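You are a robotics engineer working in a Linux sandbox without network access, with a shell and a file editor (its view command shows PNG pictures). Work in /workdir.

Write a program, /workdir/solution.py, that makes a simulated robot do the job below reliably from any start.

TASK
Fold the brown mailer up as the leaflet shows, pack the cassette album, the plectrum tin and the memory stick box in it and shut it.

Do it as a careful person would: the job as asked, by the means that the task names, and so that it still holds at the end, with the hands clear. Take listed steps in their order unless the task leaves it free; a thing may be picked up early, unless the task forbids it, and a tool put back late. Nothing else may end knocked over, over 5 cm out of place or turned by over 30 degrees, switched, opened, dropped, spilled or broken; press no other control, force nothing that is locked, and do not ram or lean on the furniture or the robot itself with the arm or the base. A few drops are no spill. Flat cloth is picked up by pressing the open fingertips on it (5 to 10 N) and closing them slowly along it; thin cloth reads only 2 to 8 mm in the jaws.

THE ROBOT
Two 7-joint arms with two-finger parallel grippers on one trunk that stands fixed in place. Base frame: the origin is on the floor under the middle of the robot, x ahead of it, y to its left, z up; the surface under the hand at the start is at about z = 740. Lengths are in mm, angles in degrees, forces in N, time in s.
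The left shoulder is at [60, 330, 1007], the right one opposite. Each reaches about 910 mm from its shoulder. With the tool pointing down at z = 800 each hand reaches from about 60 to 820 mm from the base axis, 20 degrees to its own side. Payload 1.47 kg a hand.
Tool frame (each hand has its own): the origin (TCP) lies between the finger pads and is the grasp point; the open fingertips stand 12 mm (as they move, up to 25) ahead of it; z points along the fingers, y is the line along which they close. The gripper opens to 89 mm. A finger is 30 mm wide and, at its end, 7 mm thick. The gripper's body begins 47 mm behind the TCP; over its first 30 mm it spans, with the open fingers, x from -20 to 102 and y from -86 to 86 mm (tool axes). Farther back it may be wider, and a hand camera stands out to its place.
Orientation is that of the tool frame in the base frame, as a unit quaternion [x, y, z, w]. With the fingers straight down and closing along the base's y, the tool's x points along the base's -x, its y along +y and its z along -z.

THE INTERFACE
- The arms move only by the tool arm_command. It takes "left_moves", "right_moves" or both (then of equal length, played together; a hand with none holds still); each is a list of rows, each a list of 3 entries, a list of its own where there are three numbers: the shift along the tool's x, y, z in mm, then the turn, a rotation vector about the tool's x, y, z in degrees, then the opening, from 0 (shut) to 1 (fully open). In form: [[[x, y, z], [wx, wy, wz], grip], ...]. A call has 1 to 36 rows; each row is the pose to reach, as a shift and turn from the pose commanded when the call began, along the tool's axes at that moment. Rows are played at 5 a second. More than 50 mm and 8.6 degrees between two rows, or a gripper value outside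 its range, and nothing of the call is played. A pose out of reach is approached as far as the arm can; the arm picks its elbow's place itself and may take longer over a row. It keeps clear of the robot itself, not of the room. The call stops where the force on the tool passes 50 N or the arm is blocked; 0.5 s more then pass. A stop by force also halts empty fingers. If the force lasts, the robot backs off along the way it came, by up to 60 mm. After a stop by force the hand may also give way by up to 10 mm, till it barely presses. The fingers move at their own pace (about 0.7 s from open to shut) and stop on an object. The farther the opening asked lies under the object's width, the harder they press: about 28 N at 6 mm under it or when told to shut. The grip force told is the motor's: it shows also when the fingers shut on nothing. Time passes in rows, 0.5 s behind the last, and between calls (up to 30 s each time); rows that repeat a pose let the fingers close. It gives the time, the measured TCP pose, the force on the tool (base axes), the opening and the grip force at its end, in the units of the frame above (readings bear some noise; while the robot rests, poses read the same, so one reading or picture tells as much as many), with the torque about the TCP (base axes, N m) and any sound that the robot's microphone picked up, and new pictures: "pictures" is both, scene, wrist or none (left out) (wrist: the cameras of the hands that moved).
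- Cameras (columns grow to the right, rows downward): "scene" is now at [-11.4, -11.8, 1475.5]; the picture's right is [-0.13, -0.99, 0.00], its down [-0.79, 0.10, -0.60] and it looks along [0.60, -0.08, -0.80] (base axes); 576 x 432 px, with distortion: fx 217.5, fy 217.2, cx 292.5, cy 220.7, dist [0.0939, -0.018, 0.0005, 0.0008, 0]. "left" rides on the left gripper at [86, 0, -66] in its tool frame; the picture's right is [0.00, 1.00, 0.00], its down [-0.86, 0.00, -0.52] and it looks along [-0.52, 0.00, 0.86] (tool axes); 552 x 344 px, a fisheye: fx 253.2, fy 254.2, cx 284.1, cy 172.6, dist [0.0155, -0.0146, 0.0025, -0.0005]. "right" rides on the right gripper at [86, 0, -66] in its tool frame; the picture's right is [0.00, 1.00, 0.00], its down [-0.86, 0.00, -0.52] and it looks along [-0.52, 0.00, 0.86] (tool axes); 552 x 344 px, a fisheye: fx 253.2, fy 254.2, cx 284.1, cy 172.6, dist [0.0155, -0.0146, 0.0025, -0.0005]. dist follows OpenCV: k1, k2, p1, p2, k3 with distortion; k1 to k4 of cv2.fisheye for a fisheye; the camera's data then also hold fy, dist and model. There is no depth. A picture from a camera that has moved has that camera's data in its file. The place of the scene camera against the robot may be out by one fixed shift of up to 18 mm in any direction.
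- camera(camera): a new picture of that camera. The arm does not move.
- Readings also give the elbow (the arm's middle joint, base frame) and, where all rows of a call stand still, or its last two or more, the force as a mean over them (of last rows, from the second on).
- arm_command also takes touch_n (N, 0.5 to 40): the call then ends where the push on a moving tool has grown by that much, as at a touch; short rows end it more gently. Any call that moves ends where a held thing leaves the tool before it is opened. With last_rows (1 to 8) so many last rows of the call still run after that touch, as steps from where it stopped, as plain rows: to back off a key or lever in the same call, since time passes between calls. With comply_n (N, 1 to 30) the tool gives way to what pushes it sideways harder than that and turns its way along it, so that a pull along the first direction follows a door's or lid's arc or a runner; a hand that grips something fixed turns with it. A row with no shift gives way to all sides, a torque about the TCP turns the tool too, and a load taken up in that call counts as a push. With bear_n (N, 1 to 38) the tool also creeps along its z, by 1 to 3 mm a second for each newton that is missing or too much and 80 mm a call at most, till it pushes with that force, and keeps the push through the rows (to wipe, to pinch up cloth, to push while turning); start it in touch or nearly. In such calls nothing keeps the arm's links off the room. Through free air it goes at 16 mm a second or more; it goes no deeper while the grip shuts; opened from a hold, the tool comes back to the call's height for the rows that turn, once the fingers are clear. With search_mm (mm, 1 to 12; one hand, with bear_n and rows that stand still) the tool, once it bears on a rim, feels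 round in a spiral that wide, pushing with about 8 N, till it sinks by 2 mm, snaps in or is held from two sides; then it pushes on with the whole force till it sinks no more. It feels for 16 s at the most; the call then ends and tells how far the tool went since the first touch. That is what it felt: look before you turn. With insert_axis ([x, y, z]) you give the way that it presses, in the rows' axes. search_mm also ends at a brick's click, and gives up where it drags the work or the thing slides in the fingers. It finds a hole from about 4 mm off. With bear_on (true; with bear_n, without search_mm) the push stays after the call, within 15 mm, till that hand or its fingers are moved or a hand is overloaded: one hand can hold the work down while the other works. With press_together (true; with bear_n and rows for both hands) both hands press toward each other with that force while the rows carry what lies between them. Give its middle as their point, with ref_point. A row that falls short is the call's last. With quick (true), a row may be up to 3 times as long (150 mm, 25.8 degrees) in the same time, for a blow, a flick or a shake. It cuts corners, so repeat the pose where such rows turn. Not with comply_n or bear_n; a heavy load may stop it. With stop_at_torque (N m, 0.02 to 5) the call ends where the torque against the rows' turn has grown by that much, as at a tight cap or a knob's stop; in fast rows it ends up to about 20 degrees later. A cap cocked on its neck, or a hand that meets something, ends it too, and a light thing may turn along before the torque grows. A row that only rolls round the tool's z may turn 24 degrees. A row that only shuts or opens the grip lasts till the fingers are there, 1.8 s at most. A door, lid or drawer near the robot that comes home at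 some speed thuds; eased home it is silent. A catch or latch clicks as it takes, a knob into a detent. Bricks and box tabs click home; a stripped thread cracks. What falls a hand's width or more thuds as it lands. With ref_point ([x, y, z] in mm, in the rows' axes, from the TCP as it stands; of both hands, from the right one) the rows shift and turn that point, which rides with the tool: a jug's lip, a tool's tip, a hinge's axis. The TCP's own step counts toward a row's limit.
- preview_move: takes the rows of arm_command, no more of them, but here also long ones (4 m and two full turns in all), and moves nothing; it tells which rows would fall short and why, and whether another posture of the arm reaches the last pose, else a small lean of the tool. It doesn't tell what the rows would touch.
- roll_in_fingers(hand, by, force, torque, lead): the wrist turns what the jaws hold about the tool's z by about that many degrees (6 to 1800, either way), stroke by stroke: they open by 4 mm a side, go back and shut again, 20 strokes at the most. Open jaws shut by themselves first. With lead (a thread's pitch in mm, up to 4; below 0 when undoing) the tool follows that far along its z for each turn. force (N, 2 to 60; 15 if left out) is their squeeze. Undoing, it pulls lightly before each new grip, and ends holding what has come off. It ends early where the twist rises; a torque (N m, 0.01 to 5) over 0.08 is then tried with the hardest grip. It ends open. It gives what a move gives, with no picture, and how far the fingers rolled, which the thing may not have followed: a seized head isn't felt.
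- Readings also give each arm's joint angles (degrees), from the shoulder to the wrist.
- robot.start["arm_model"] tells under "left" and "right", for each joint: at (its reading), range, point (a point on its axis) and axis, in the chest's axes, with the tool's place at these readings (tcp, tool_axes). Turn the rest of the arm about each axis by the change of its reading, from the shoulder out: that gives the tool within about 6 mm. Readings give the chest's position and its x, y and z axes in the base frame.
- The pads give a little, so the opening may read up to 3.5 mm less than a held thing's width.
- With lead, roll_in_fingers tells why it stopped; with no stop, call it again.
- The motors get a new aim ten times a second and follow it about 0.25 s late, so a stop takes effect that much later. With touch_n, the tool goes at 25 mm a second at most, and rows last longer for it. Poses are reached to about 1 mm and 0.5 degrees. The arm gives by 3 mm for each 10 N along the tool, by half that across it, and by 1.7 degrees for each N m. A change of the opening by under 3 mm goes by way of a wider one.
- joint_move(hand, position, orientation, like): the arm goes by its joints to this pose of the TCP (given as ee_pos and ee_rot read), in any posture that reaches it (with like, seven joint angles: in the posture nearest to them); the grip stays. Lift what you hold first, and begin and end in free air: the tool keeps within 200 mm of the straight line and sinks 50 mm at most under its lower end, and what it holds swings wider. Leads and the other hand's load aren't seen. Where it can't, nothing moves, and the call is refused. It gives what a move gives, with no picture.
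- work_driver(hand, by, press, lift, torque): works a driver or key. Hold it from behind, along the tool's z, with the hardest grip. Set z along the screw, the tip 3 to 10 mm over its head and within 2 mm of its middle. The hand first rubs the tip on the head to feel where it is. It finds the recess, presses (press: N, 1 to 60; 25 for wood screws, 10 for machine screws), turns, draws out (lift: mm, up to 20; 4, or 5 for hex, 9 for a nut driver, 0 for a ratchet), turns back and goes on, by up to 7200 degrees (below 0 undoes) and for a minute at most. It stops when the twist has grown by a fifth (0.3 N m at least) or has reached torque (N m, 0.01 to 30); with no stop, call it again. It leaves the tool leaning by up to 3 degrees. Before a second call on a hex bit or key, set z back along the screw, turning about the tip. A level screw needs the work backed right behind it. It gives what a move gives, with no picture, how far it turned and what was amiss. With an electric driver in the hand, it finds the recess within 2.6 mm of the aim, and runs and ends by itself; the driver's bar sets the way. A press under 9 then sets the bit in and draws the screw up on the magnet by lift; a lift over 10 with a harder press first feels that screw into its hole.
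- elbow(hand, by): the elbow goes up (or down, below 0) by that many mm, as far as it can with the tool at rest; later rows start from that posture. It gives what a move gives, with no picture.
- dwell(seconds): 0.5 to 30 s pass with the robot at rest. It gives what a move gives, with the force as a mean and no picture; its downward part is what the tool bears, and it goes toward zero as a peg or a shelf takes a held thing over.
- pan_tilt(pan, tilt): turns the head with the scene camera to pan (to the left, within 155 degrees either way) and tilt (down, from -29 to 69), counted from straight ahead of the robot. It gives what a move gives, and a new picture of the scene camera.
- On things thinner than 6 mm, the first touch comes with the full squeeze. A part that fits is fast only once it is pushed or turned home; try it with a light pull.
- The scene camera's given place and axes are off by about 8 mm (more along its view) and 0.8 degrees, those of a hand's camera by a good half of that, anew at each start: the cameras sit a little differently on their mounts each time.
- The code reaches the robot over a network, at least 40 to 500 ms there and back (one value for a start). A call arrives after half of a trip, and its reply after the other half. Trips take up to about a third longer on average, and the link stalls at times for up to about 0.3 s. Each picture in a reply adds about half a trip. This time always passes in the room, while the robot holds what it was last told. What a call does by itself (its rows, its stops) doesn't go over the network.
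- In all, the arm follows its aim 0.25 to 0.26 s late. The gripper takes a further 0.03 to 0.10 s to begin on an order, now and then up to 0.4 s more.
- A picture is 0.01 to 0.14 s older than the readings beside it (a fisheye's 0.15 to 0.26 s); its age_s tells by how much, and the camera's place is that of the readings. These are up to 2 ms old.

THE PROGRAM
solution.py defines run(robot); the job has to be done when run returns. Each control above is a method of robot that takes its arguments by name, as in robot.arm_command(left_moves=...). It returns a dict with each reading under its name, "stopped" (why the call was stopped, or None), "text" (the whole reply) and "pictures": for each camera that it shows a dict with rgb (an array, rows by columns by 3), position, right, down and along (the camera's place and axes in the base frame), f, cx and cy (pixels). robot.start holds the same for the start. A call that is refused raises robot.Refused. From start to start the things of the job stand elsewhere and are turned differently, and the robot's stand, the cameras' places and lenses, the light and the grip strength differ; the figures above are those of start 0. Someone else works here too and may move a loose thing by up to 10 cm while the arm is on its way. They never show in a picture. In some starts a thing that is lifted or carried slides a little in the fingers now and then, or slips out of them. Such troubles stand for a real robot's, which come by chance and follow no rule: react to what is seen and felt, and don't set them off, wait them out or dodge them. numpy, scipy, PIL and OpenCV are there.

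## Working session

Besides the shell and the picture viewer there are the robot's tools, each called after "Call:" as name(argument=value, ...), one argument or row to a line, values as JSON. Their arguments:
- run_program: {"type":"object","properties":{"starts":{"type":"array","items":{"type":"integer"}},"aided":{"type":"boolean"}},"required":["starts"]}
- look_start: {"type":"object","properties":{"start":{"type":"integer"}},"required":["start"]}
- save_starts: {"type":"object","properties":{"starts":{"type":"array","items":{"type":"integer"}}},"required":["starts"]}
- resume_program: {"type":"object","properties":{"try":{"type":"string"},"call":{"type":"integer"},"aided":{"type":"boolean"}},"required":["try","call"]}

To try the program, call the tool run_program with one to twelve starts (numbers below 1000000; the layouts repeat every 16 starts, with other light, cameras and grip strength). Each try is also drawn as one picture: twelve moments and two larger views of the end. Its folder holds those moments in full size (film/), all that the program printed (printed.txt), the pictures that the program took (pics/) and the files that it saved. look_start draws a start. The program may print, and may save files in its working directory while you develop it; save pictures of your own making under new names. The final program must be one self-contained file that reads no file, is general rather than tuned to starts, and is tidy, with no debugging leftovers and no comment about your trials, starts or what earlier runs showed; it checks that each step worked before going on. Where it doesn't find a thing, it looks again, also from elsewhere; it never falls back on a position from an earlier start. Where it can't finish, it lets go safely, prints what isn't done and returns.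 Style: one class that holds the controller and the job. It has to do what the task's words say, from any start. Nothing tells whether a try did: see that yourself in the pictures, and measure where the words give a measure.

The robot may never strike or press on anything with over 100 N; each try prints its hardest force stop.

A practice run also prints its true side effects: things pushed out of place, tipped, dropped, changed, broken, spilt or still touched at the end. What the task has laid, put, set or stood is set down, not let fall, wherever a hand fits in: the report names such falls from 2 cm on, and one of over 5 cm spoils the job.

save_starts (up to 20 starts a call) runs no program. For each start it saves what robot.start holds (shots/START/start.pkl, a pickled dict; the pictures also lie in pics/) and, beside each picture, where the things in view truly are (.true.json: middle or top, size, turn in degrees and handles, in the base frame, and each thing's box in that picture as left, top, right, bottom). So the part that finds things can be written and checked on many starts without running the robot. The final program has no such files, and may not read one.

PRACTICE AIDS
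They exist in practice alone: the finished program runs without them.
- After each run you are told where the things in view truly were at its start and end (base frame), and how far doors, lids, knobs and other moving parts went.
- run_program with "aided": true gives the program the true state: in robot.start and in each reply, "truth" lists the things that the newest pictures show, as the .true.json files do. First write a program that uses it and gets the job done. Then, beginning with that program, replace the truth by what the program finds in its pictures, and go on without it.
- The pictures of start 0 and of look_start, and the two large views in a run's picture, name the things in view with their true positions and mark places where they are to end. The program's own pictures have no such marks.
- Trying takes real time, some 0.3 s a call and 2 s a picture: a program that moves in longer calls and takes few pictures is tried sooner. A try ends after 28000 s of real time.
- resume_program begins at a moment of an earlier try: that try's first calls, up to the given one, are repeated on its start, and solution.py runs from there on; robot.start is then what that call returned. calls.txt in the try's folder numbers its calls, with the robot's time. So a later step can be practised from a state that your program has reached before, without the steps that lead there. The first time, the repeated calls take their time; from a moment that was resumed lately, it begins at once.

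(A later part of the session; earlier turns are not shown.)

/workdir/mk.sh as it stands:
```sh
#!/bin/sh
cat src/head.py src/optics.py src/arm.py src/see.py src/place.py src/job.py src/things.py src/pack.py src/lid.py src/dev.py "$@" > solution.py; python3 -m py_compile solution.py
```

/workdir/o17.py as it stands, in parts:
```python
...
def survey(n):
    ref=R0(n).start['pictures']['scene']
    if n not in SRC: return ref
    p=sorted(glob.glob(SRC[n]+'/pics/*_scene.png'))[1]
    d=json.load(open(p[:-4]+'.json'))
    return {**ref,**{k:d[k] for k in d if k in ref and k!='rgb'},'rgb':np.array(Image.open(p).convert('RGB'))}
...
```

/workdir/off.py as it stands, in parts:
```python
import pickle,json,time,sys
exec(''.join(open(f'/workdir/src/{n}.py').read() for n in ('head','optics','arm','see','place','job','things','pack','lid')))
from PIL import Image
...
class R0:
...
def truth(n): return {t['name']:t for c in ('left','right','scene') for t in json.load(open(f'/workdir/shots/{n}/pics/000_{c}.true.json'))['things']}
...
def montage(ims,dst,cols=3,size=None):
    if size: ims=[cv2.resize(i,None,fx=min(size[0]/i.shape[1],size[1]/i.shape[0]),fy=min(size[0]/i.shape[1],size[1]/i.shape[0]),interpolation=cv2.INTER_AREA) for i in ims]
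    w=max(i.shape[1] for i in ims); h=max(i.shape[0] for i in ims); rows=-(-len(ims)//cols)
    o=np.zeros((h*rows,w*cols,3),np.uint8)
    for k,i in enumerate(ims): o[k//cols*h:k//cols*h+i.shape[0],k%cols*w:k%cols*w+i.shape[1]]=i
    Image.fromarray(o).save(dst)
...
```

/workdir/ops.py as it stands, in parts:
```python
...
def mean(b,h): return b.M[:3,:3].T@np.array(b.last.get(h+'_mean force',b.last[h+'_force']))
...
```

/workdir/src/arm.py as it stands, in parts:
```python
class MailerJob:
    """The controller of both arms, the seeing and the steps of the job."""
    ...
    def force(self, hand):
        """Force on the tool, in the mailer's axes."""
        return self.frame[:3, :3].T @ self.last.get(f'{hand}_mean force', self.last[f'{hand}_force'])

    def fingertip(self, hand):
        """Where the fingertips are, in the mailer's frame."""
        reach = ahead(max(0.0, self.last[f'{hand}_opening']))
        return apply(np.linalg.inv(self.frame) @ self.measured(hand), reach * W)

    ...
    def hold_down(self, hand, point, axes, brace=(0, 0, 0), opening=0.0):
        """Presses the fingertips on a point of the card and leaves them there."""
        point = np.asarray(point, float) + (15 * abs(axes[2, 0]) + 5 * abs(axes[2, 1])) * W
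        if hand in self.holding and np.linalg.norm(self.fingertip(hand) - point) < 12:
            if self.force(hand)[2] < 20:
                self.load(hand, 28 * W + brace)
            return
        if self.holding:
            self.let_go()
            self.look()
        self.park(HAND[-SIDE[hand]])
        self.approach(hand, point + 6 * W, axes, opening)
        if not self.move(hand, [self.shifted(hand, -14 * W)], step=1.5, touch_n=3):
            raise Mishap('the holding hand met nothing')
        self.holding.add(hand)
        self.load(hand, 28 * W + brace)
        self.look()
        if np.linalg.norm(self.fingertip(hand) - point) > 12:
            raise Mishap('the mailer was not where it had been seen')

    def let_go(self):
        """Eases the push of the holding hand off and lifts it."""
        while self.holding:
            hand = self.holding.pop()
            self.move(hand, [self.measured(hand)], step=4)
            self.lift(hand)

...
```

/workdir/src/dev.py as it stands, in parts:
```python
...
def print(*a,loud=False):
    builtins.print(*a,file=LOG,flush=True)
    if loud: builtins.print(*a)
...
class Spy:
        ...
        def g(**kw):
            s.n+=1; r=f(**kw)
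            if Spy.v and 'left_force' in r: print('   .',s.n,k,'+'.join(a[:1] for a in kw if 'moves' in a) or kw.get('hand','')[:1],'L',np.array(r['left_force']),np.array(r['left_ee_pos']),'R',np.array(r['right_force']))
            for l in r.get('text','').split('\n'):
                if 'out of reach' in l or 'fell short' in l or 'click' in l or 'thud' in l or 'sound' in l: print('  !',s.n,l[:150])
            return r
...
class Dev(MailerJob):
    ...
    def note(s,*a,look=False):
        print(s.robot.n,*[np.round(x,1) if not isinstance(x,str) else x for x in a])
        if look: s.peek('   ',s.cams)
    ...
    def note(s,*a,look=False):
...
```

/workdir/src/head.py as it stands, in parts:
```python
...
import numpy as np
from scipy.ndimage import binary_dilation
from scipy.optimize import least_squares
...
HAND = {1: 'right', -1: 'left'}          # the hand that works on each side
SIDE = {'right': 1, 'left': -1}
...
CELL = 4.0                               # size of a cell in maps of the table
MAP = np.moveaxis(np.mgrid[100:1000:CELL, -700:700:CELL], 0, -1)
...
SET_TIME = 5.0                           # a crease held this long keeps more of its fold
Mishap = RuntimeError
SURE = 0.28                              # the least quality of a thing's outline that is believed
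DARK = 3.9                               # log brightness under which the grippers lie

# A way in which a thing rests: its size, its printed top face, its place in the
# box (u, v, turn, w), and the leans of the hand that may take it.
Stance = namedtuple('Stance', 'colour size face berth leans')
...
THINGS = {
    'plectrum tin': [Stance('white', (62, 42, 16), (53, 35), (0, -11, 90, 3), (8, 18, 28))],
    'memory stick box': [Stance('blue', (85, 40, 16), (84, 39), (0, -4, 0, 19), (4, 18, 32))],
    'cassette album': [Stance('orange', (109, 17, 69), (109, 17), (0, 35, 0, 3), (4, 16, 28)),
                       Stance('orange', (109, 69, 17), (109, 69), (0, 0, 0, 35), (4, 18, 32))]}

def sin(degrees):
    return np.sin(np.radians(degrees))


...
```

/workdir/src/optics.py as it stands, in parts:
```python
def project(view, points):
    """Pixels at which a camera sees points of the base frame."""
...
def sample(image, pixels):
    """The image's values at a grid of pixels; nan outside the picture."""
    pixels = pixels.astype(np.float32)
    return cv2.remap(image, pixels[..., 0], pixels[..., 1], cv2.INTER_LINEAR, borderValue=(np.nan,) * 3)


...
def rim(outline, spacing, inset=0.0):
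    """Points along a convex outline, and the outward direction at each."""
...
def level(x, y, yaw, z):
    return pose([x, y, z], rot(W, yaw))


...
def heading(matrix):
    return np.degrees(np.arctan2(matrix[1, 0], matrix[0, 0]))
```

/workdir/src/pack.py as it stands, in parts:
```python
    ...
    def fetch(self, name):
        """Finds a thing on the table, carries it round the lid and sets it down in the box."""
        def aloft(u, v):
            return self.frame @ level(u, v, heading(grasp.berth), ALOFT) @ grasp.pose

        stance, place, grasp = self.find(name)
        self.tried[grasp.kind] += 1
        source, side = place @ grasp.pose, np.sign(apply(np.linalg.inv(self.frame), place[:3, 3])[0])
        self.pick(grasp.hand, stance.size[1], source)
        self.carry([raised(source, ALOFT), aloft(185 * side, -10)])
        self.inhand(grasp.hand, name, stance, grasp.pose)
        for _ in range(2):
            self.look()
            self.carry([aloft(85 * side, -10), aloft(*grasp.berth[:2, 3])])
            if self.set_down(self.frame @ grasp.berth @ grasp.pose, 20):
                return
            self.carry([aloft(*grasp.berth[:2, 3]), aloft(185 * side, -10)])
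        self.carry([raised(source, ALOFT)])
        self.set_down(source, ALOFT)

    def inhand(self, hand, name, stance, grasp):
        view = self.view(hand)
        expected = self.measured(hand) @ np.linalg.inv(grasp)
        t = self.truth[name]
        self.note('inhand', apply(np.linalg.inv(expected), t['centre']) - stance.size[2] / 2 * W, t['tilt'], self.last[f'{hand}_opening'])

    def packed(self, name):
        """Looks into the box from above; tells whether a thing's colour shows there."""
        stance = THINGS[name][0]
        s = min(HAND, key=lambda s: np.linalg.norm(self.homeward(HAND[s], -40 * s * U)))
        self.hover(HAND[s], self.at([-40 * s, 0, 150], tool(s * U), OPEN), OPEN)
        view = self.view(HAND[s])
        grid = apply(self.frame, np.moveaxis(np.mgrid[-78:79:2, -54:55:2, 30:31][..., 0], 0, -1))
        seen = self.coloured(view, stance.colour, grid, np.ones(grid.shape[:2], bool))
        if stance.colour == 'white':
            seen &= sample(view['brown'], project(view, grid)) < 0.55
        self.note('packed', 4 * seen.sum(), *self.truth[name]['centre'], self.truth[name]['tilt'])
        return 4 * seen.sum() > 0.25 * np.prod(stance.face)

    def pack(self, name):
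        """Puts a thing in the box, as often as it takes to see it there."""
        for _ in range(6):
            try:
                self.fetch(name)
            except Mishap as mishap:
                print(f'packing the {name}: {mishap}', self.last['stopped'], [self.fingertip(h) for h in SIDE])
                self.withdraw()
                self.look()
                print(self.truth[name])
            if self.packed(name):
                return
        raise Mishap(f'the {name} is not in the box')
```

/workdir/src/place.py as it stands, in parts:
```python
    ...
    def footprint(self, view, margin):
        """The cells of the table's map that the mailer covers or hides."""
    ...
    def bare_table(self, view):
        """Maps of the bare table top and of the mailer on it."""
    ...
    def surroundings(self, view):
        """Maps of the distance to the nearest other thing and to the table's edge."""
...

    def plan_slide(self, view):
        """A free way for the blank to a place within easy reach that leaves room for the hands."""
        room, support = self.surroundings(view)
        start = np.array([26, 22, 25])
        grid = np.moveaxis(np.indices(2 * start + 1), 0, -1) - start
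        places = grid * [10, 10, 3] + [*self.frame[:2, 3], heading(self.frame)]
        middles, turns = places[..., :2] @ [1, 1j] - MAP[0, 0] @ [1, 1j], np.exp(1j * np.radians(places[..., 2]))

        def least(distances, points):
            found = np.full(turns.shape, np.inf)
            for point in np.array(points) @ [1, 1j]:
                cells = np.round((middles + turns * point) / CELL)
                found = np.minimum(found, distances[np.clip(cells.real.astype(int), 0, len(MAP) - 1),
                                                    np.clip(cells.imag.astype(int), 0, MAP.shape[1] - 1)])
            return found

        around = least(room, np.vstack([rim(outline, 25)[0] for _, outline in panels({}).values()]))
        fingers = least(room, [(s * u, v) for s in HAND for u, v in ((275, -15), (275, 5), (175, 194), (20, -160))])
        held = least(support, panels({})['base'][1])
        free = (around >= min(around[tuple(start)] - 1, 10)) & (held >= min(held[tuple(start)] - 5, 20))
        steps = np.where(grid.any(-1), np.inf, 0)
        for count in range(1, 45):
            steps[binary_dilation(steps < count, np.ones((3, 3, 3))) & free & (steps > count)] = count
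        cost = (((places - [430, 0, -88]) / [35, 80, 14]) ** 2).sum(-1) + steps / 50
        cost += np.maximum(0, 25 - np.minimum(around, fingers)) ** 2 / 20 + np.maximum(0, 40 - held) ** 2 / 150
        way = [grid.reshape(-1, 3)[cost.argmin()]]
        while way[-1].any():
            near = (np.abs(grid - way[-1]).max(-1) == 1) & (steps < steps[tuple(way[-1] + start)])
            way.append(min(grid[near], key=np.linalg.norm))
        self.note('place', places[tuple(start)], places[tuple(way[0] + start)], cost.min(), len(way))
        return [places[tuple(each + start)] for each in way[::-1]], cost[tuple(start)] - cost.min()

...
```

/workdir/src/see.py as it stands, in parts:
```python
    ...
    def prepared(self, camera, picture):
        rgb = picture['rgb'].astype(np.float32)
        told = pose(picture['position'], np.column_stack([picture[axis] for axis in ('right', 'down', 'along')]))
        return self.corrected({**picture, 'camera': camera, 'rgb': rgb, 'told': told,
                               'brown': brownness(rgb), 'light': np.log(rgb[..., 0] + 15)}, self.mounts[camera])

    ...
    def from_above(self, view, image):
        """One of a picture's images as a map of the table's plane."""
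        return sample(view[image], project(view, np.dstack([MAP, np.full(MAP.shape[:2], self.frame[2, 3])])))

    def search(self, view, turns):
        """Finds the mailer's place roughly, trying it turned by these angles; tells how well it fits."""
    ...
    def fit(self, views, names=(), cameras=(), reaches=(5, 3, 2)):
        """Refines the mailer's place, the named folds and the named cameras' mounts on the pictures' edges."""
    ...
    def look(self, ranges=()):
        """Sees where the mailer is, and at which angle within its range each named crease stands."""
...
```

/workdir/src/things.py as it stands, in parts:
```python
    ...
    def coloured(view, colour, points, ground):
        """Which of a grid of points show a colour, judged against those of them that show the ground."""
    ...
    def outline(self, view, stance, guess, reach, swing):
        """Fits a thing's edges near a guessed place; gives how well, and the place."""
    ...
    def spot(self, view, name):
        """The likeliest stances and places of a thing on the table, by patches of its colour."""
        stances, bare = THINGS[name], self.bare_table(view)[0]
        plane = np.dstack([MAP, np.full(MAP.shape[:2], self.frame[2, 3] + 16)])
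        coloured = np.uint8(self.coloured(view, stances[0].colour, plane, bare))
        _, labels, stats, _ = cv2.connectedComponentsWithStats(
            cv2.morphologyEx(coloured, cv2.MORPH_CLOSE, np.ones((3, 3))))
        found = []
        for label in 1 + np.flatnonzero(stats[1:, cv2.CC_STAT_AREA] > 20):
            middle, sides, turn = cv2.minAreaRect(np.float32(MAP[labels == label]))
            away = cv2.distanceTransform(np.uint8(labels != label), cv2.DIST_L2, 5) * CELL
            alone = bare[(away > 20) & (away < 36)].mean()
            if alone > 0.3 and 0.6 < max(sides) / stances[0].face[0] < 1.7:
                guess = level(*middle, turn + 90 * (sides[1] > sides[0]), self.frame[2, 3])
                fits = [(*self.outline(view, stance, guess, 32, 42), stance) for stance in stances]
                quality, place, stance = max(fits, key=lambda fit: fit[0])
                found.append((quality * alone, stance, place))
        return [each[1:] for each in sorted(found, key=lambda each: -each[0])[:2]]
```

```bash
cd /workdir && cp -r src old/src_ctx8 && python3 - <<'E'
import re
p='src/place.py'; s=open(p).read()
s=s.replace('''    def plan_slide(self, view):
        """A free way for the blank to a place within easy reach that leaves room for the hands."""
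        room, support = self.surroundings(view)
''','''    def headroom(self, view):
        """A map of the distance to the album, which stands high enough to meet the knuckles."""
        for stance, place in self.spot(view, 'cassette album'):
            offsets = (MAP - place[:2, 3]) @ place[:2, :2]
            return np.linalg.norm(np.maximum(np.abs(offsets) - np.array(stance.size[:2]) / 2, 0), axis=-1)
        return np.full(MAP.shape[:2], np.inf)

    def plan_slide(self, view):
        """A free way for the blank to a place within easy reach that leaves room for the hands."""
        room, support = self.surroundings(view)
''')
s=s.replace('''        held = least(support''','''        sweep = rim([(130, 250), (192, 250), (245, 120), (345, 15), (345, -30), (205, -125), (130, -125)], 25)[0]
        knuckles = least(self.headroom(view), np.r_[sweep, sweep * [-1, 1]])
        held = least(support''')
s=s.replace('''        cost += np.maximum(0, 25 - np.minimum(around, fingers)) ** 2 / 20 + np.maximum(0, 40 - held) ** 2 / 150
''','''        cost += np.maximum(0, 25 - np.minimum(around, fingers)) ** 2 / 20 + np.maximum(0, 40 - held) ** 2 / 150
        cost += np.maximum(0, 25 - knuckles) ** 2 / 20
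''')
open(p,'w').write(s)
E
python3 o17.py
```

```text
0 [397. -51. -99.] 15 gain 19.2 [(17, 'memory stick box'), (50, 'cassette album'), (103, 'green-dot piano key')] 2.8s
1 [400. -18. -99.] 5 gain 19.1 [(24, 'memory stick box'), (39, 'cassette album'), (101, 'plectrum tin')] 2.4s
2 [432.  59. -90.] 8 gain 14.5 [(22, 'plectrum tin'), (31, 'memory stick box'), (58, 'green-dot piano key')] 2.7s
3 [415.  71. -87.] 5 gain 4.4 [(14, 'cassette album'), (22, 'plectrum tin'), (71, 'memory stick box')] 2.2s
4 [455. -78. -93.] 4 gain 8.6 [(49, 'plectrum tin'), (50, 'cassette album'), (57, 'memory stick box')] 3.2s
5 [400.  51. -99.] 6 gain 23.4 [(11, 'memory stick box'), (43, 'cassette album'), (98, 'plectrum tin')] 3.0s
6 [459. -21. -96.] 9 gain 33.9 [(14, 'memory stick box'), (20, 'plectrum tin'), (38, 'cassette album')] 3.2s
7 [475.  89. -69.] 14 gain 75.1 [(49, 'memory stick box'), (72, 'cassette album'), (77, 'plectrum tin')] 3.0s
8 [500. -51. -89.] 8 gain 21.7 [(37, 'cassette album'), (48, 'plectrum tin'), (71, 'memory stick box')] 3.6s
9 [ 424.  -51. -105.] 24 gain 95.7 [(29, 'memory stick box'), (55, 'cassette album'), (91, 'plectrum tin')] 3.8s
10 [459.  46. -97.] 10 gain 55.0 [(24, 'plectrum tin'), (42, 'memory stick box'), (53, 'cassette album')] 3.3s
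11 [416.  84. -96.] 11 gain 47.8 [(31, 'memory stick box'), (83, 'cassette album'), (92, 'plectrum tin')] 3.5s
12 [371.  24. -81.] 13 gain 41.3 [(7, 'plectrum tin'), (31, 'memory stick box'), (32, 'cassette album')] 3.5s
13 [406. 110. -94.] 9 gain 66.0 [(-8, 'cassette album'), (47, 'plectrum tin'), (121, 'memory stick box')] 4.1s
14 [ 431.    2. -101.] 12 gain 17.7 [(32, 'memory stick box'), (63, 'cassette album'), (66, 'plectrum tin')] 3.8s
15 [ 445.   69. -101.] 6 gain 29.8 [(-8, 'cassette album'), (67, 'plectrum tin'), (72, 'memory stick box')] 3.2s
```

```bash
cd /workdir && cat > o18.py <<'E'
from o17 import *
ims=[]
for n in range(16):
    j=MailerJob(R0(n)); v=j.prepared('scene',survey(n))
    j.search(v,range(-180,180,4)); j.fit([v]); T=truth(n); m=T['brown mailer']
    err=level(*m['centre'][:2],m['yaw'],740)@np.linalg.inv(j.frame); t=T['cassette album']
    print(n,t['centre'][:2],t['yaw'],[(s.size[2],np.r_[(err@p)[:2,3]-t['centre'][:2],(heading(err@p)-t['yaw']+90)%180-90].round().tolist(),round(j.outline(v,s,p,0,0)[0],2)) for s,p in j.spot(v,'cassette album')])
    c=project(v,np.array(t['centre'])).astype(int); ims.append(cv2.resize(np.uint8(v['rgb'])[c[1]-40:c[1]+40,c[0]-50:c[0]+50],None,fx=3,fy=3,interpolation=cv2.INTER_CUBIC))
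montage(ims,'v/a.png',4)
E
python3 o18.py
```

```text
0 [605.0, 224.0] 14.0 [(69, [3.0, 5.0, 0.0], np.float32(0.77))]
1 [639.0, 195.0] -32.0 [(69, [-0.0, -1.0, -1.0], np.float32(0.7))]
2 [769.0, 272.0] -34.0 [(69, [-7.0, -3.0, -4.0], np.float32(0.64))]
3 [490.0, 367.0] -24.0 []
4 [680.0, 163.0] -20.0 [(69, [0.0, -3.0, -1.0], np.float32(0.7))]
5 [579.0, 330.0] -32.0 [(69, [-1.0, 2.0, -1.0], np.float32(0.71))]
6 [694.0, 200.0] -29.0 [(69, [-0.0, 0.0, 1.0], np.float32(0.6))]
7 [668.0, 421.0] -12.0 [(69, [-5.0, -6.0, -2.0], np.float32(0.66))]
8 [771.0, 167.0] -42.0 [(69, [-3.0, -3.0, -2.0], np.float32(0.63))]
9 [693.0, 179.0] 1.0 [(69, [-5.0, -8.0, -1.0], np.float32(0.74))]
10 [699.0, 277.0] -21.0 [(69, [-0.0, -2.0, -2.0], np.float32(0.64))]
11 [624.0, 366.0] -32.0 [(69, [-2.0, -5.0, -7.0], np.float32(0.63))]
12 [564.0, 294.0] -25.0 [(69, [2.0, -0.0, -3.0], np.float32(0.78))]
13 [540.0, 320.0] -29.0 [(69, [-6.0, -10.0, -2.0], np.float32(0.69))]
14 [657.0, 246.0] -42.0 [(17, [24.0, 35.0, 82.0], np.float64(0.48))]
15 [602.0, 230.0] -5.0 [(69, [0.0, -3.0, -0.0], np.float32(0.77))]
```

View /workdir/v/a.png

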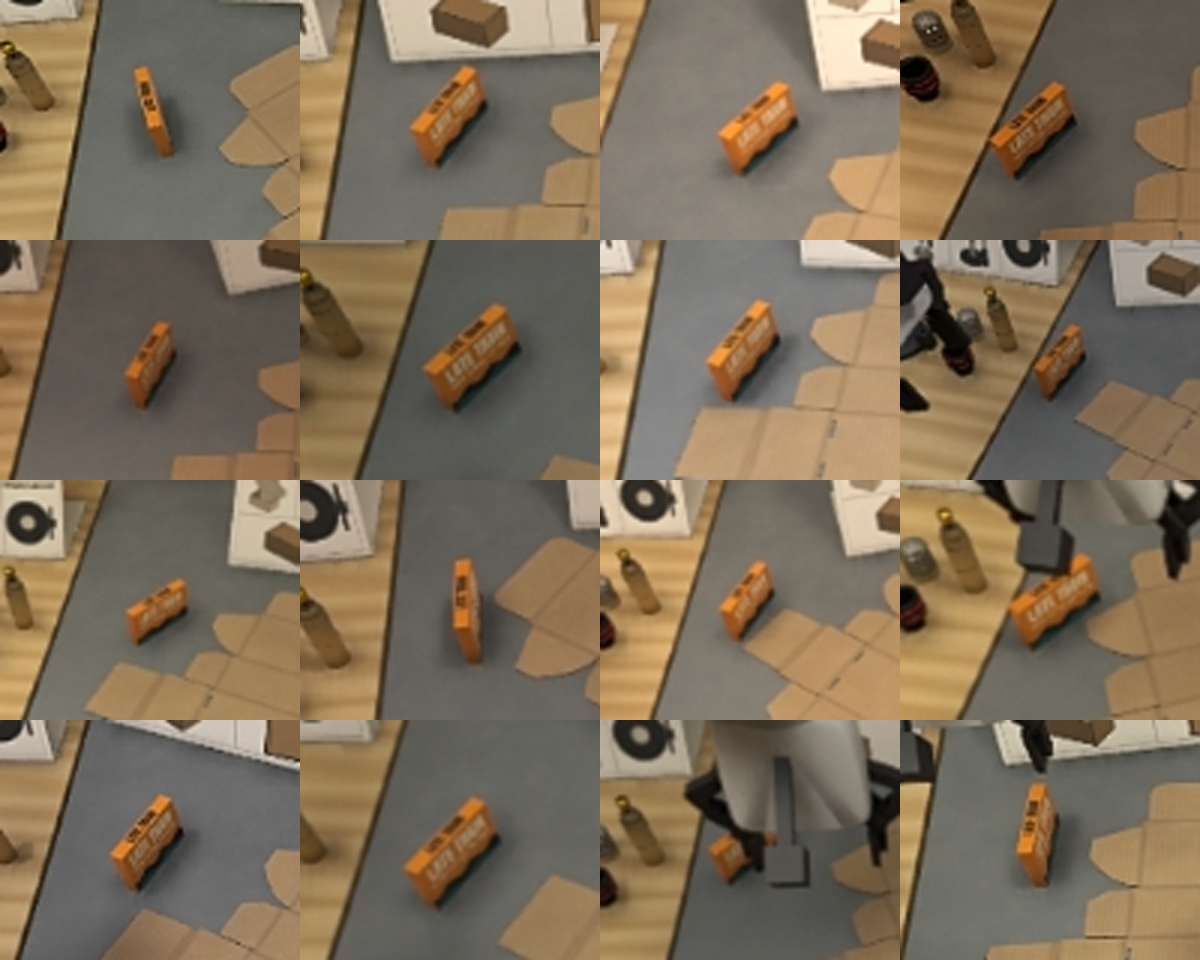

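```bash
cd /workdir && cat > o19.py <<'E'
from o17 import *
for n in range(16):
    j=MailerJob(R0(n)); v=j.prepared('scene',survey(n))
    j.search(v,range(-180,180,4)); j.fit([v]); T=truth(n); m=T['brown mailer']; t=T['cassette album']
    bare,mail=j.bare_table(v); plane=np.dstack([MAP,np.full(MAP.shape[:2],756)])
    rgb=sample(v['rgb'],project(v,plane))+8; g=np.nanmedian(rgb[bare],0); L=np.log(rgb/g)
    c=j.coloured(v,'orange',plane,bare); d=np.linalg.norm(MAP-np.array(t['centre'][:2])*1.04,axis=-1)
    wood=(MAP[...,1]>t['centre'][1]+230)&(MAP[...,0]>400)&(MAP[...,0]<800)&(v['rgb'].mean()>0)&(L[...,0]-L[...,2]>0.4)
    rg=L[...,0]-L[...,1]; raw=np.log(rgb[...,0]/rgb[...,1])
    f=lambda a:np.percentile(a,[10,50,90]).round(2).tolist() if len(a) else None
    np.set_printoptions(precision=2)
    print(n,g.round(),'cass',f(rg[c&(d<50)]),f(raw[c&(d<50)]),'wood',f(rg[wood]),f(raw[wood]),'%.2f'%c[wood].mean(),'card',f(rg[j.footprint(v,0)])[1],'%.2f'%c[j.footprint(v,0)].mean())
E
python3 o19.py 2>&1 | grep -v Warn | sed 's/\(\.[0-9][0-9]\)[0-9]*/\1/g'
```

```text
0 [107. 108. 101.] cass [0.39, 0.47, 0.54] [0.38, 0.46, 0.53] wood [0.17, 0.19, 0.21] [0.16, 0.18, 0.2] 0.00 card 0.2 0.00
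1 [112. 110. 103.] cass [0.37, 0.42, 0.49] [0.38, 0.44, 0.51] wood [0.17, 0.19, 0.22] [0.19, 0.21, 0.23] 0.01 card 0.18 0.00
2 [144. 137. 127.] cass [0.34, 0.41, 0.46] [0.39, 0.46, 0.51] wood [0.16, 0.18, 0.24] [0.21, 0.24, 0.29] 0.03 card 0.18 0.00
3 [98. 92. 83.] cass [0.36, 0.42, 0.51] [0.42, 0.48, 0.57] wood [0.17, 0.19, 0.23] [0.23, 0.25, 0.29] 0.00 card 0.2 0.00
4 [94. 87. 81.] cass [0.35, 0.41, 0.49] [0.42, 0.48, 0.56] wood [0.17, 0.19, 0.22] [0.24, 0.26, 0.3] 0.01 card 0.21 0.00
5 [94. 95. 90.] cass [0.4, 0.46, 0.52] [0.38, 0.44, 0.5] wood [0.17, 0.19, 0.22] [0.16, 0.17, 0.2] 0.00 card 0.2 0.00
6 [132. 132. 131.] cass [0.39, 0.43, 0.52] [0.39, 0.43, 0.52] wood [0.15, 0.18, 0.2] [0.15, 0.18, 0.21] 0.00 card 0.19 0.00
7 [93. 94. 94.] cass [0.4, 0.44, 0.53] [0.39, 0.43, 0.52] wood [0.17, 0.18, 0.21] [0.15, 0.17, 0.2] 0.00 card 0.2 0.00
8 [109. 107.  98.] cass [0.36, 0.41, 0.47] [0.38, 0.43, 0.49] wood [0.17, 0.18, 0.21] [0.18, 0.2, 0.22] 0.00 card 0.19 0.00
9 [108. 105. 100.] cass [0.39, 0.45, 0.52] [0.42, 0.48, 0.55] wood [0.17, 0.19, 0.22] [0.2, 0.22, 0.25] 0.00 card 0.2 0.00
10 [128. 122. 111.] cass [0.34, 0.39, 0.46] [0.39, 0.44, 0.51] wood [0.16, 0.18, 0.2] [0.21, 0.23, 0.25] 0.00 card 0.18 0.00
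11 [114. 112. 101.] cass [0.37, 0.44, 0.5] [0.39, 0.46, 0.52] wood [0.16, 0.18, 0.2] [0.19, 0.2, 0.22] 0.00 card 0.19 0.00
12 [102. 102. 102.] cass [0.4, 0.44, 0.52] [0.4, 0.44, 0.52] wood [0.17, 0.19, 0.24] [0.17, 0.19, 0.24] 0.01 card 0.2 0.00
13 [101. 100.  95.] cass [0.38, 0.44, 0.5] [0.39, 0.45, 0.51] wood [0.17, 0.18, 0.21] [0.18, 0.19, 0.22] 0.01 card 0.18 0.00
14 [90. 90. 85.] cass [0.37, 0.43, 0.5] [0.37, 0.43, 0.5] wood [0.17, 0.18, 0.2] [0.17, 0.18, 0.2] 0.00 card 0.2 0.00
15 [118. 119. 111.] cass [0.39, 0.45, 0.56] [0.38, 0.45, 0.56] wood [0.17, 0.19, 0.21] [0.16, 0.18, 0.21] 0.01 card 0.19 0.00
```

```bash
cd /workdir && cat > o19.py <<'E'
from o17 import *
ims=[]
for n in (3,7,11,13):
    j=MailerJob(R0(n)); v=j.prepared('scene',survey(n))
    j.search(v,range(-180,180,4)); j.fit([v]); T=truth(n); m=T['brown mailer']; t=T['cassette album']
    bare,mail=j.bare_table(v); plane=np.dstack([MAP,np.full(MAP.shape[:2],756)])
    c=np.uint8(j.coloured(v,'orange',plane,bare))
    _, labels, stats, _ = cv2.connectedComponentsWithStats(cv2.morphologyEx(c, cv2.MORPH_CLOSE, np.ones((3, 3))))
    for label in 1 + np.flatnonzero(stats[1:, cv2.CC_STAT_AREA] > 20):
        middle, sides, turn = cv2.minAreaRect(np.float32(MAP[labels == label]))
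        away = cv2.distanceTransform(np.uint8(labels != label), cv2.DIST_L2, 5) * CELL
        print(n,np.round(middle),np.round(sides),bare[(away > 20) & (away < 36)].mean().round(2))
    im=np.uint8(np.nan_to_num(j.from_above(v,'rgb'))); im[bare]=im[bare]//2+np.uint8([0,80,0]); im[c>0]=(255,0,0)
    ims.append(cv2.resize(np.ascontiguousarray(im[::-1,::-1]),None,fx=1.8,fy=1.8))
montage(ims,'v/a.png',2)
E
python3 o19.py 2>&1 | grep -v Warn
```

```text
3 [335. 475.] [189. 459.] 0.37
3 [ 386. -628.] [40. 12.] 0.4
3 [624. 523.] [113.  27.] 0.0
3 [693. 578.] [48. 17.] 0.0
7 [ 500. -612.] [40.  8.] 0.39
7 [692. 430.] [ 62. 152.] 0.6
7 [828. 602.] [31. 14.] 0.0
11 [292. 516.] [176.   0.] 0.04
11 [ 450. -662.] [44. 12.] 0.3
11 [652. 375.] [ 78. 133.] 0.38
11 [693. 500.] [110.  24.] 0.0
11 [773. 554.] [41. 17.] 0.0
13 [ 334. -640.] [40. 12.] 0.42
13 [545. 326.] [ 58. 130.] 0.86
13 [550. 482.] [45. 17.] 0.0
13 [639. 553.] [28. 14.] 0.0
```

View /workdir/v/a.png

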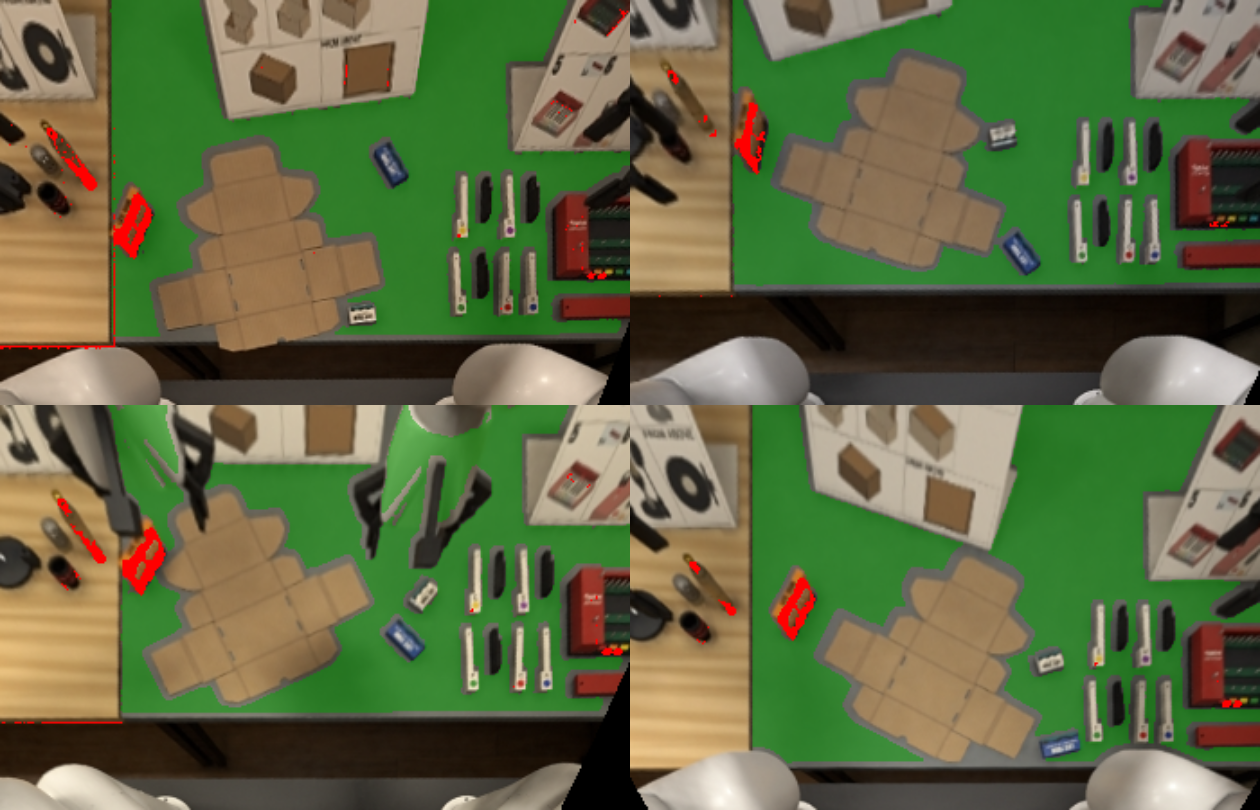

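```bash
cd /workdir && python3 - <<'E'
p='src/things.py'; s=open(p).read()
s=s.replace('''        coloured = np.uint8(self.coloured(view, stances[0].colour, plane, bare))
''','''        coloured = np.uint8(binary_opening(self.coloured(view, stances[0].colour, plane, bare), np.ones((2, 2))))
''').replace('alone > 0.3','alone > 0.2')
open(p,'w').write(s)
p='src/head.py'; s=open(p).read()
s=s.replace('import binary_dilation','import binary_dilation, binary_opening')
open(p,'w').write(s)
p='src/place.py'; s=open(p).read()
a=s.index('        sweep = rim('); b=s.index('        held = least(support')
s=s[:a]+'''        knuckles = least(self.headroom(view), [(s * (np.interp(v, *SWEEP) - inset), v) for s in HAND
                                               for v in range(-125, 251, 25) for inset in (0, 30, 60)])
'''+s[b:]
s=s.replace('np.maximum(0, 25 - knuckles) ** 2 / 20','np.maximum(0, 25 - knuckles) ** 2 / 40')
open(p,'w').write(s)
p='src/head.py'; s=open(p).read()
s=s.replace('''
# A way in which''','''# How far out from the middle the knuckles pass low over the table, along v.
SWEEP = (-125, -50, -25, 25, 50, 125, 175, 250), (205, 280, 345, 345, 280, 235, 192, 192)

# A way in which''',1)
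open(p,'w').write(s)
E
cat > o18.py <<'E'
from o17 import *
for n in range(16):
    j=MailerJob(R0(n)); v=j.prepared('scene',survey(n))
    j.search(v,range(-180,180,4)); j.fit([v]); T=truth(n); m=T['brown mailer']
    err=level(*m['centre'][:2],m['yaw'],740)@np.linalg.inv(j.frame)
    print(n,*[[(s.size[2],*np.r_[(err@p)[:2,3]-T[k]['centre'][:2],(heading(err@p)-T[k]['yaw']+90)%180-90].round().astype(int).tolist()) for s,p in j.spot(v,k)] for k in THINGS])
E
python3 o18.py; python3 o17.py
```

```text
0 [(16, 9, -8, 1)] [(16, 0, -1, 0)] [(69, 3, 5, 0)]
1 [(16, -1, 2, -1)] [(16, -2, 2, 1)] [(69, 0, -1, -1)]
2 [(16, -3, 7, 0)] [(16, 2, 4, 0)] [(69, -7, -3, -4)]
3 [(16, 0, 1, 0), (16, 429, -545, -77)] [(16, -4, 6, 0)] [(69, 1, -2, -4)]
4 [(16, 1, -4, 1), (16, -108, -19, 22)] [(16, -3, 4, -2)] [(69, 0, -3, -2)]
5 [(16, 12, -8, 1)] [(16, 2, -1, -1)] [(69, -1, 2, -1)]
6 [(16, -6, 1, -3), (16, -30, 696, 15)] [(16, 1, 0, 0)] [(69, 0, 0, 1)]
7 [(16, -8, 1, -5), (16, 151, -504, -45)] [(16, 0, 3, -1)] [(69, -5, -6, -2)]
8 [(16, -5, 7, 5)] [(16, -4, 2, 0)] [(69, -3, -3, -2)]
9 [(16, -8, 11, 1)] [(16, 3, 12, -1)] [(69, -5, -8, -1)]
10 [(16, -3, 6, 3)] [(16, -4, 3, -1)] [(69, 0, -2, -2)]
11 [(16, -4, 2, 3), (16, 173, -393, -52)] [(16, -2, 1, 0)] [(69, -2, -5, -7)]
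12 [(16, -4, -3, 4)] [(16, -1, -1, 1)] [(69, 2, 0, -3)]
13 [(16, -11, 3, -11)] [(16, -1, 5, -2)] [(69, -6, -10, -2)]
14 [(16, 5, -5, 1), (16, 63, 377, -11)] [(16, -3, 2, -1)] [(17, 24, 35, 82)]
15 [(16, -5, 5, 0)] [(16, -1, 9, 0)] [(69, 0, -2, 0)]
0 [396. -21. -93.] 13 gain 20.7 [(20, 'cassette album'), (27, 'memory stick box'), (123, 'plectrum tin')] 2.6s
1 [410. -19. -99.] 4 gain 5.8 [(23, 'memory stick box'), (37, 'cassette album'), (105, 'plectrum tin')] 2.5s
2 [432.  59. -90.] 8 gain 8.7 [(22, 'plectrum tin'), (31, 'memory stick box'), (58, 'green-dot piano key')] 2.4s
3 [405.  71. -87.] 4 gain 3.9 [(18, 'cassette album'), (18, 'plectrum tin'), (76, 'memory stick box')] 2.7s
4 [455. -68. -93.] 5 gain 8.6 [(41, 'cassette album'), (58, 'memory stick box'), (59, 'plectrum tin')] 2.4s
5 [410.  81. -93.] 7 gain 23.9 [(24, 'memory stick box'), (37, 'cassette album'), (113, 'microphone body')] 3.0s
6 [459. -21. -96.] 9 gain 49.6 [(14, 'memory stick box'), (20, 'plectrum tin'), (38, 'cassette album')] 2.8s
7 [475.  89. -69.] 14 gain 59.0 [(49, 'memory stick box'), (72, 'cassette album'), (77, 'plectrum tin')] 3.2s
8 [500. -51. -92.] 7 gain 24.9 [(40, 'cassette album'), (42, 'plectrum tin'), (83, 'memory stick box')] 2.9s
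9 [424. -31. -96.] 21 gain 82.6 [(36, 'memory stick box'), (38, 'cassette album'), (121, 'plectrum tin')] 2.9s
10 [459.  46. -97.] 10 gain 62.0 [(24, 'plectrum tin'), (42, 'memory stick box'), (53, 'cassette album')] 2.7s
11 [416.  84. -96.] 11 gain 32.2 [(31, 'memory stick box'), (83, 'cassette album'), (92, 'plectrum tin')] 2.8s
12 [371.  14. -81.] 13 gain 23.0 [(8, 'plectrum tin'), (21, 'memory stick box'), (41, 'cassette album')] 2.9s
13 [366.  50. -94.] 9 gain 49.5 [(45, 'plectrum tin'), (52, 'cassette album'), (64, 'memory stick box')] 2.6s
14 [ 431.    2. -101.] 12 gain 17.7 [(32, 'memory stick box'), (63, 'cassette album'), (66, 'plectrum tin')] 2.6s
15 [415. -21. -86.] 8 gain 16.3 [(19, 'plectrum tin'), (26, 'cassette album'), (57, 'memory stick box')] 2.6s
```

```bash
cd /workdir && sed -i 's|np.maximum(0, 25 - knuckles) \*\* 2 / 40|np.maximum(0, 16 - knuckles) ** 2 / 20|' src/place.py && python3 o17.py; grep -h "place \|placed" runs/084_start{16,23,29}/log.txt
```

```text
0 [406. -21. -93.] 13 gain 18.3 [(16, 'cassette album'), (22, 'memory stick box'), (118, 'plectrum tin')] 2.4s
1 [420. -19. -96.] 3 gain 4.5 [(24, 'cassette album'), (25, 'memory stick box'), (97, 'plectrum tin')] 2.4s
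2 [432.  59. -90.] 8 gain 5.5 [(22, 'plectrum tin'), (31, 'memory stick box'), (58, 'green-dot piano key')] 2.6s
3 [415.  71. -87.] 5 gain 4.4 [(14, 'cassette album'), (22, 'plectrum tin'), (71, 'memory stick box')] 2.4s
4 [465. -48. -96.] 7 gain 8.6 [(22, 'cassette album'), (66, 'memory stick box'), (69, 'plectrum tin')] 2.7s
5 [420.  81. -93.] 8 gain 24.0 [(22, 'memory stick box'), (32, 'cassette album'), (106, 'microphone body')] 2.8s
6 [449. -21. -93.] 10 gain 47.0 [(18, 'plectrum tin'), (19, 'memory stick box'), (35, 'cassette album')] 2.4s
7 [465. 149. -78.] 11 gain 56.1 [(36, 'cassette album'), (42, 'memory stick box'), (99, 'plectrum tin')] 2.8s
8 [500. -41. -92.] 7 gain 22.2 [(33, 'cassette album'), (51, 'plectrum tin'), (89, 'memory stick box')] 2.8s
9 [434. -31. -96.] 21 gain 80.0 [(37, 'cassette album'), (37, 'memory stick box'), (112, 'plectrum tin')] 2.4s
10 [459.  46. -97.] 10 gain 59.2 [(24, 'plectrum tin'), (42, 'memory stick box'), (53, 'cassette album')] 2.6s
11 [416.  84. -96.] 11 gain 29.3 [(31, 'memory stick box'), (83, 'cassette album'), (92, 'plectrum tin')] 2.6s
12 [371.  24. -81.] 13 gain 20.4 [(7, 'plectrum tin'), (31, 'memory stick box'), (32, 'cassette album')] 2.6s
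13 [376.  60. -97.] 8 gain 47.6 [(27, 'cassette album'), (50, 'plectrum tin'), (63, 'memory stick box')] 2.8s
14 [ 431.    2. -101.] 12 gain 17.7 [(32, 'memory stick box'), (63, 'cassette album'), (66, 'plectrum tin')] 2.7s
15 [405. -21. -83.] 8 gain 14.8 [(25, 'plectrum tin'), (32, 'cassette album'), (60, 'memory stick box')] 2.8s
3 place [ 443.  -107.2  -57.5] [433.  -17.2 -90.5] 0.4 12
43 place [458.9 -30.5 -80.8] [428.9  -0.5 -89.8] 0.1 4
48 placed t=108 err [-0.2  0.3  0.2]
3 place [ 567.1  140.4 -108.3] [487.1  90.4 -69.3] 6.3 14
41 place [512.5  92.4 -87.3] [472.5  92.4 -75.3] 3.7 5
63 place [492.1  92.2 -82.9] [472.1  62.2 -73.9] 3.3 4
84 place [481.   72.  -77.8] [481.   62.  -74.8] 3.6 2
110 placed t=242 err [ 0.6 -1.4 -0.2]
3 place [ 356.6   32.3 -117.8] [376.6  92.3 -90.8] 3.9 10
45 place [398.2  84.8 -98.6] [408.2  94.8 -92.6] 1.9 3
50 placed t=111 err [ 0.2 -0.1 -0.6]
```

```bash
cd /workdir && ls v | head -50; ls pics | head; ls runs | head -8
```

```text
a.png
b.png
ceil.npy
002_start0
003_start0
004_start0
005_start1
006_start1
007_start1
008_start1
009_start1
```

```bash
cd /workdir && ls runs/002_start0/pics runs/003_start0/pics runs/004_start0/pics | grep -v json | tr '\n' ' '; tail -25 runs/003_start0/solution.py; ls runs/085_start3/pics
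```

```text
runs/002_start0/pics: 000_left.png 000_right.png 000_scene.png 002_left.png 004_left.png 006_left.png 009_left.png 011_left.png 013_left.png 016_left.png 017_scene.png  runs/003_start0/pics: 000_left.png 000_right.png 000_scene.png 011_left.png 017_left.png  runs/004_start0/pics: 000_left.png 000_right.png 000_scene.png 003_left.png 007_left.png 012_left.png 015_right.png 019_right.png 022_right.png 026_right.png 030_right.png 033_right.png 037_right.png 040_right.png 044_right.png import numpy as np
from scipy.spatial.transform import Rotation as R
def run(robot):
    def q(tilt,roll):
        return R.from_euler('y',-tilt,degrees=True)*R.from_quat([0,1,0,0])*R.from_euler('z',roll,degrees=True)
    def look(h,cam,r):
        p=np.array(cam)-r.apply([86,0,-66])
        try:
            robot.joint_move(hand=h,position=list(p),orientation=list(r.as_quat()))
            robot.dwell(seconds=0.5)
            robot.camera(camera=h)
        except robot.Refused as e: print(cam,str(e)[:100])
    for y in (50,-20,-90,-160):
        look('left',[775,y,1000],q(38,0))
    for y in (-100,-30,30):
        look('left',[755,y,925],q(38,0))
    look('left',[500,-40,1080],q(-31,0))
    for c in ([400,20,940],[570,20,940],[680,60,940],[400,-110,940]):
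        look('left',c,q(-31,0))
000_left.json
000_left.png
000_right.json
000_right.png
000_scene.json
000_scene.png
005_left.json
005_left.png
006_right.json
006_right.png
007_scene.json
007_scene.png
```

```bash
cd /workdir && python3 - <<'E'
from PIL import Image
import numpy as np
ims=[Image.open(f'runs/004_start0/pics/{n}_left.png').convert('RGB') for n in ('003','007','012')]+[Image.open(f'runs/003_start0/pics/{n}_left.png').convert('RGB') for n in ('011',)]
o=Image.new('RGB',(552*2*1,344*2))
for k,i in enumerate(ims): o.paste(i,(k%2*552,k//2*344))
o=o.resize((1500,935),Image.LANCZOS); o.save('v/a.png')
E
```

```text
(no output)
```

View /workdir/v/a.png

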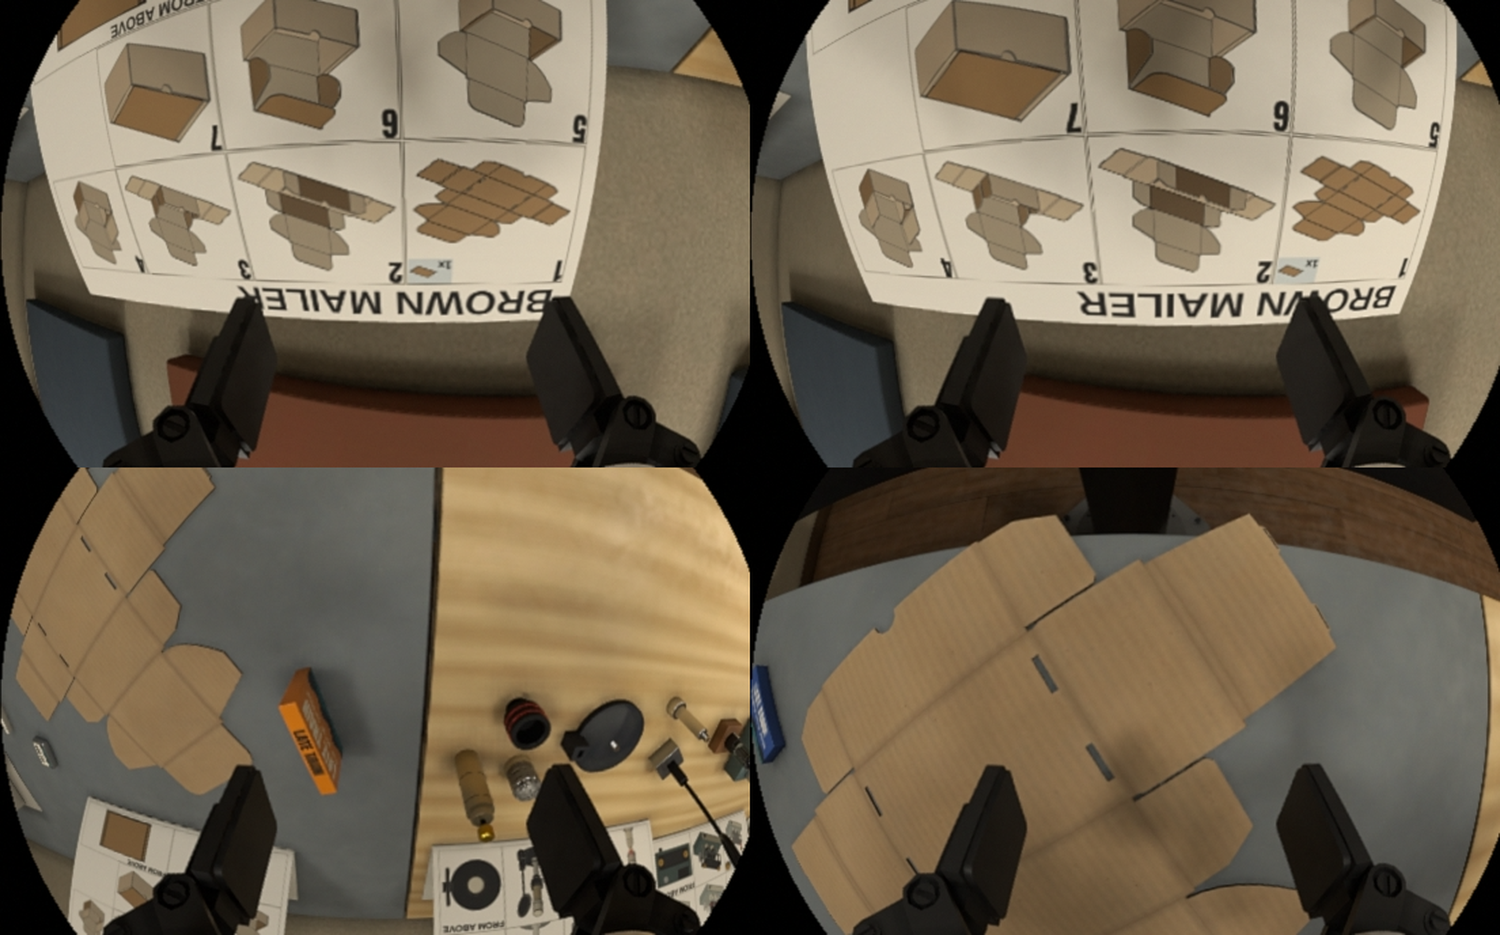

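```bash
cd /workdir && python3 - <<'E'
p='src/pack.py'; s=open(p).read()
a=s.index('    def inhand('); b=s.index('    def packed(')
s=s[:a]+s[b:]
s=s.replace("        self.inhand(grasp.hand, name, stance, grasp.pose)\n","        self.note('carried', self.last[f'{grasp.hand}_opening'], self.force(grasp.hand))\n")
s=s.replace("self.note('packed', 4 * seen.sum(), *self.truth[name]['centre'], self.truth[name]['tilt'])","self.note('packed', name, 4 * seen.sum())")
s=s.replace("0.25 * np.prod","0.18 * np.prod")
s=s.replace("""print(f'packing the {name}: {mishap}', self.last['stopped'], [self.fingertip(h) for h in SIDE])""","print(f'packing the {name}: {mishap}')")
s=s.replace("                print(self.truth[name])\n","")
open(p,'w').write(s)
p='src/head.py'; s=open(p).read()
s=s.replace("Mishap = RuntimeError\n","")
s=s.replace('''def sin(degrees):''','''class Mishap(Exception):
    """A step has not gone as it should."""


def sin(degrees):''',1)
open(p,'w').write(s)
open('src/work.py','w').write('''
    # --------------------------------------------------------------- the job

    def give_up(self):
        """Lets go of everything and takes the hands out of the way, as far as that can be done."""
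        for step in (self.withdraw, *(partial(self.park, hand) for hand in SIDE)):
            try:
                step()
            except Mishap as mishap:
                print(f'clearing the hands: {mishap}')

    def work(self):
        """Does the steps in their order; where one fails, lets go and says what is left."""
        steps = {'lay the blank ready': self.place_blank, 'fold the mailer up': self.fold_box,
                 **{f'pack the {name}': partial(self.pack, name) for name in THINGS},
                 'shut the mailer': self.close_box}
        for index, step in enumerate(steps.values()):
            try:
                step()
            except Mishap as mishap:
                print(f"Stopped, as {mishap}. Not done: {', '.join(list(steps)[index:])}.")
                self.give_up()
                return
        print('The mailer is folded, packed and shut.')
''')
open('src/tail.py','w').write('''

def run(robot):
    MailerJob(robot).work()
''')
p='src/job.py'; s=open(p).read()
s=s.rstrip('\n')+'''
        self.let_go()
        self.look({'lid': (-120, -40)})
'''
open(p,'w').write(s)
E
cat > mk.sh <<'E'
#!/bin/sh
cat src/head.py src/optics.py src/arm.py src/see.py src/place.py src/job.py src/things.py src/pack.py src/lid.py src/work.py src/dev.py "$@" > solution.py; python3 -m py_compile solution.py
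E
cat > final.sh <<'E'
#!/bin/sh
cat src/head.py src/optics.py src/arm.py src/see.py src/place.py src/job.py src/things.py src/pack.py src/lid.py src/work.py src/tail.py | grep -v '^ *self\.note(' > solution.py
python3 -m py_compile solution.py; python3 -m pyflakes solution.py 2>/dev/null; grep -n "note\|truth" solution.py; awk 'length>120{print FILENAME": "FNR": "length}' solution.py; wc -l solution.py
E
chmod +x final.sh; ./final.sh; sed -i "s/'pack','lid')/'pack','lid','work')/" off.py
```

```text
solution.py: 387: 122
solution.py: 834: 121
solution.py: 947: 121
solution.py: 948: 124
solution.py: 1060: 122
solution.py: 1114: 126
solution.py: 1351: 124
1394 solution.py
```

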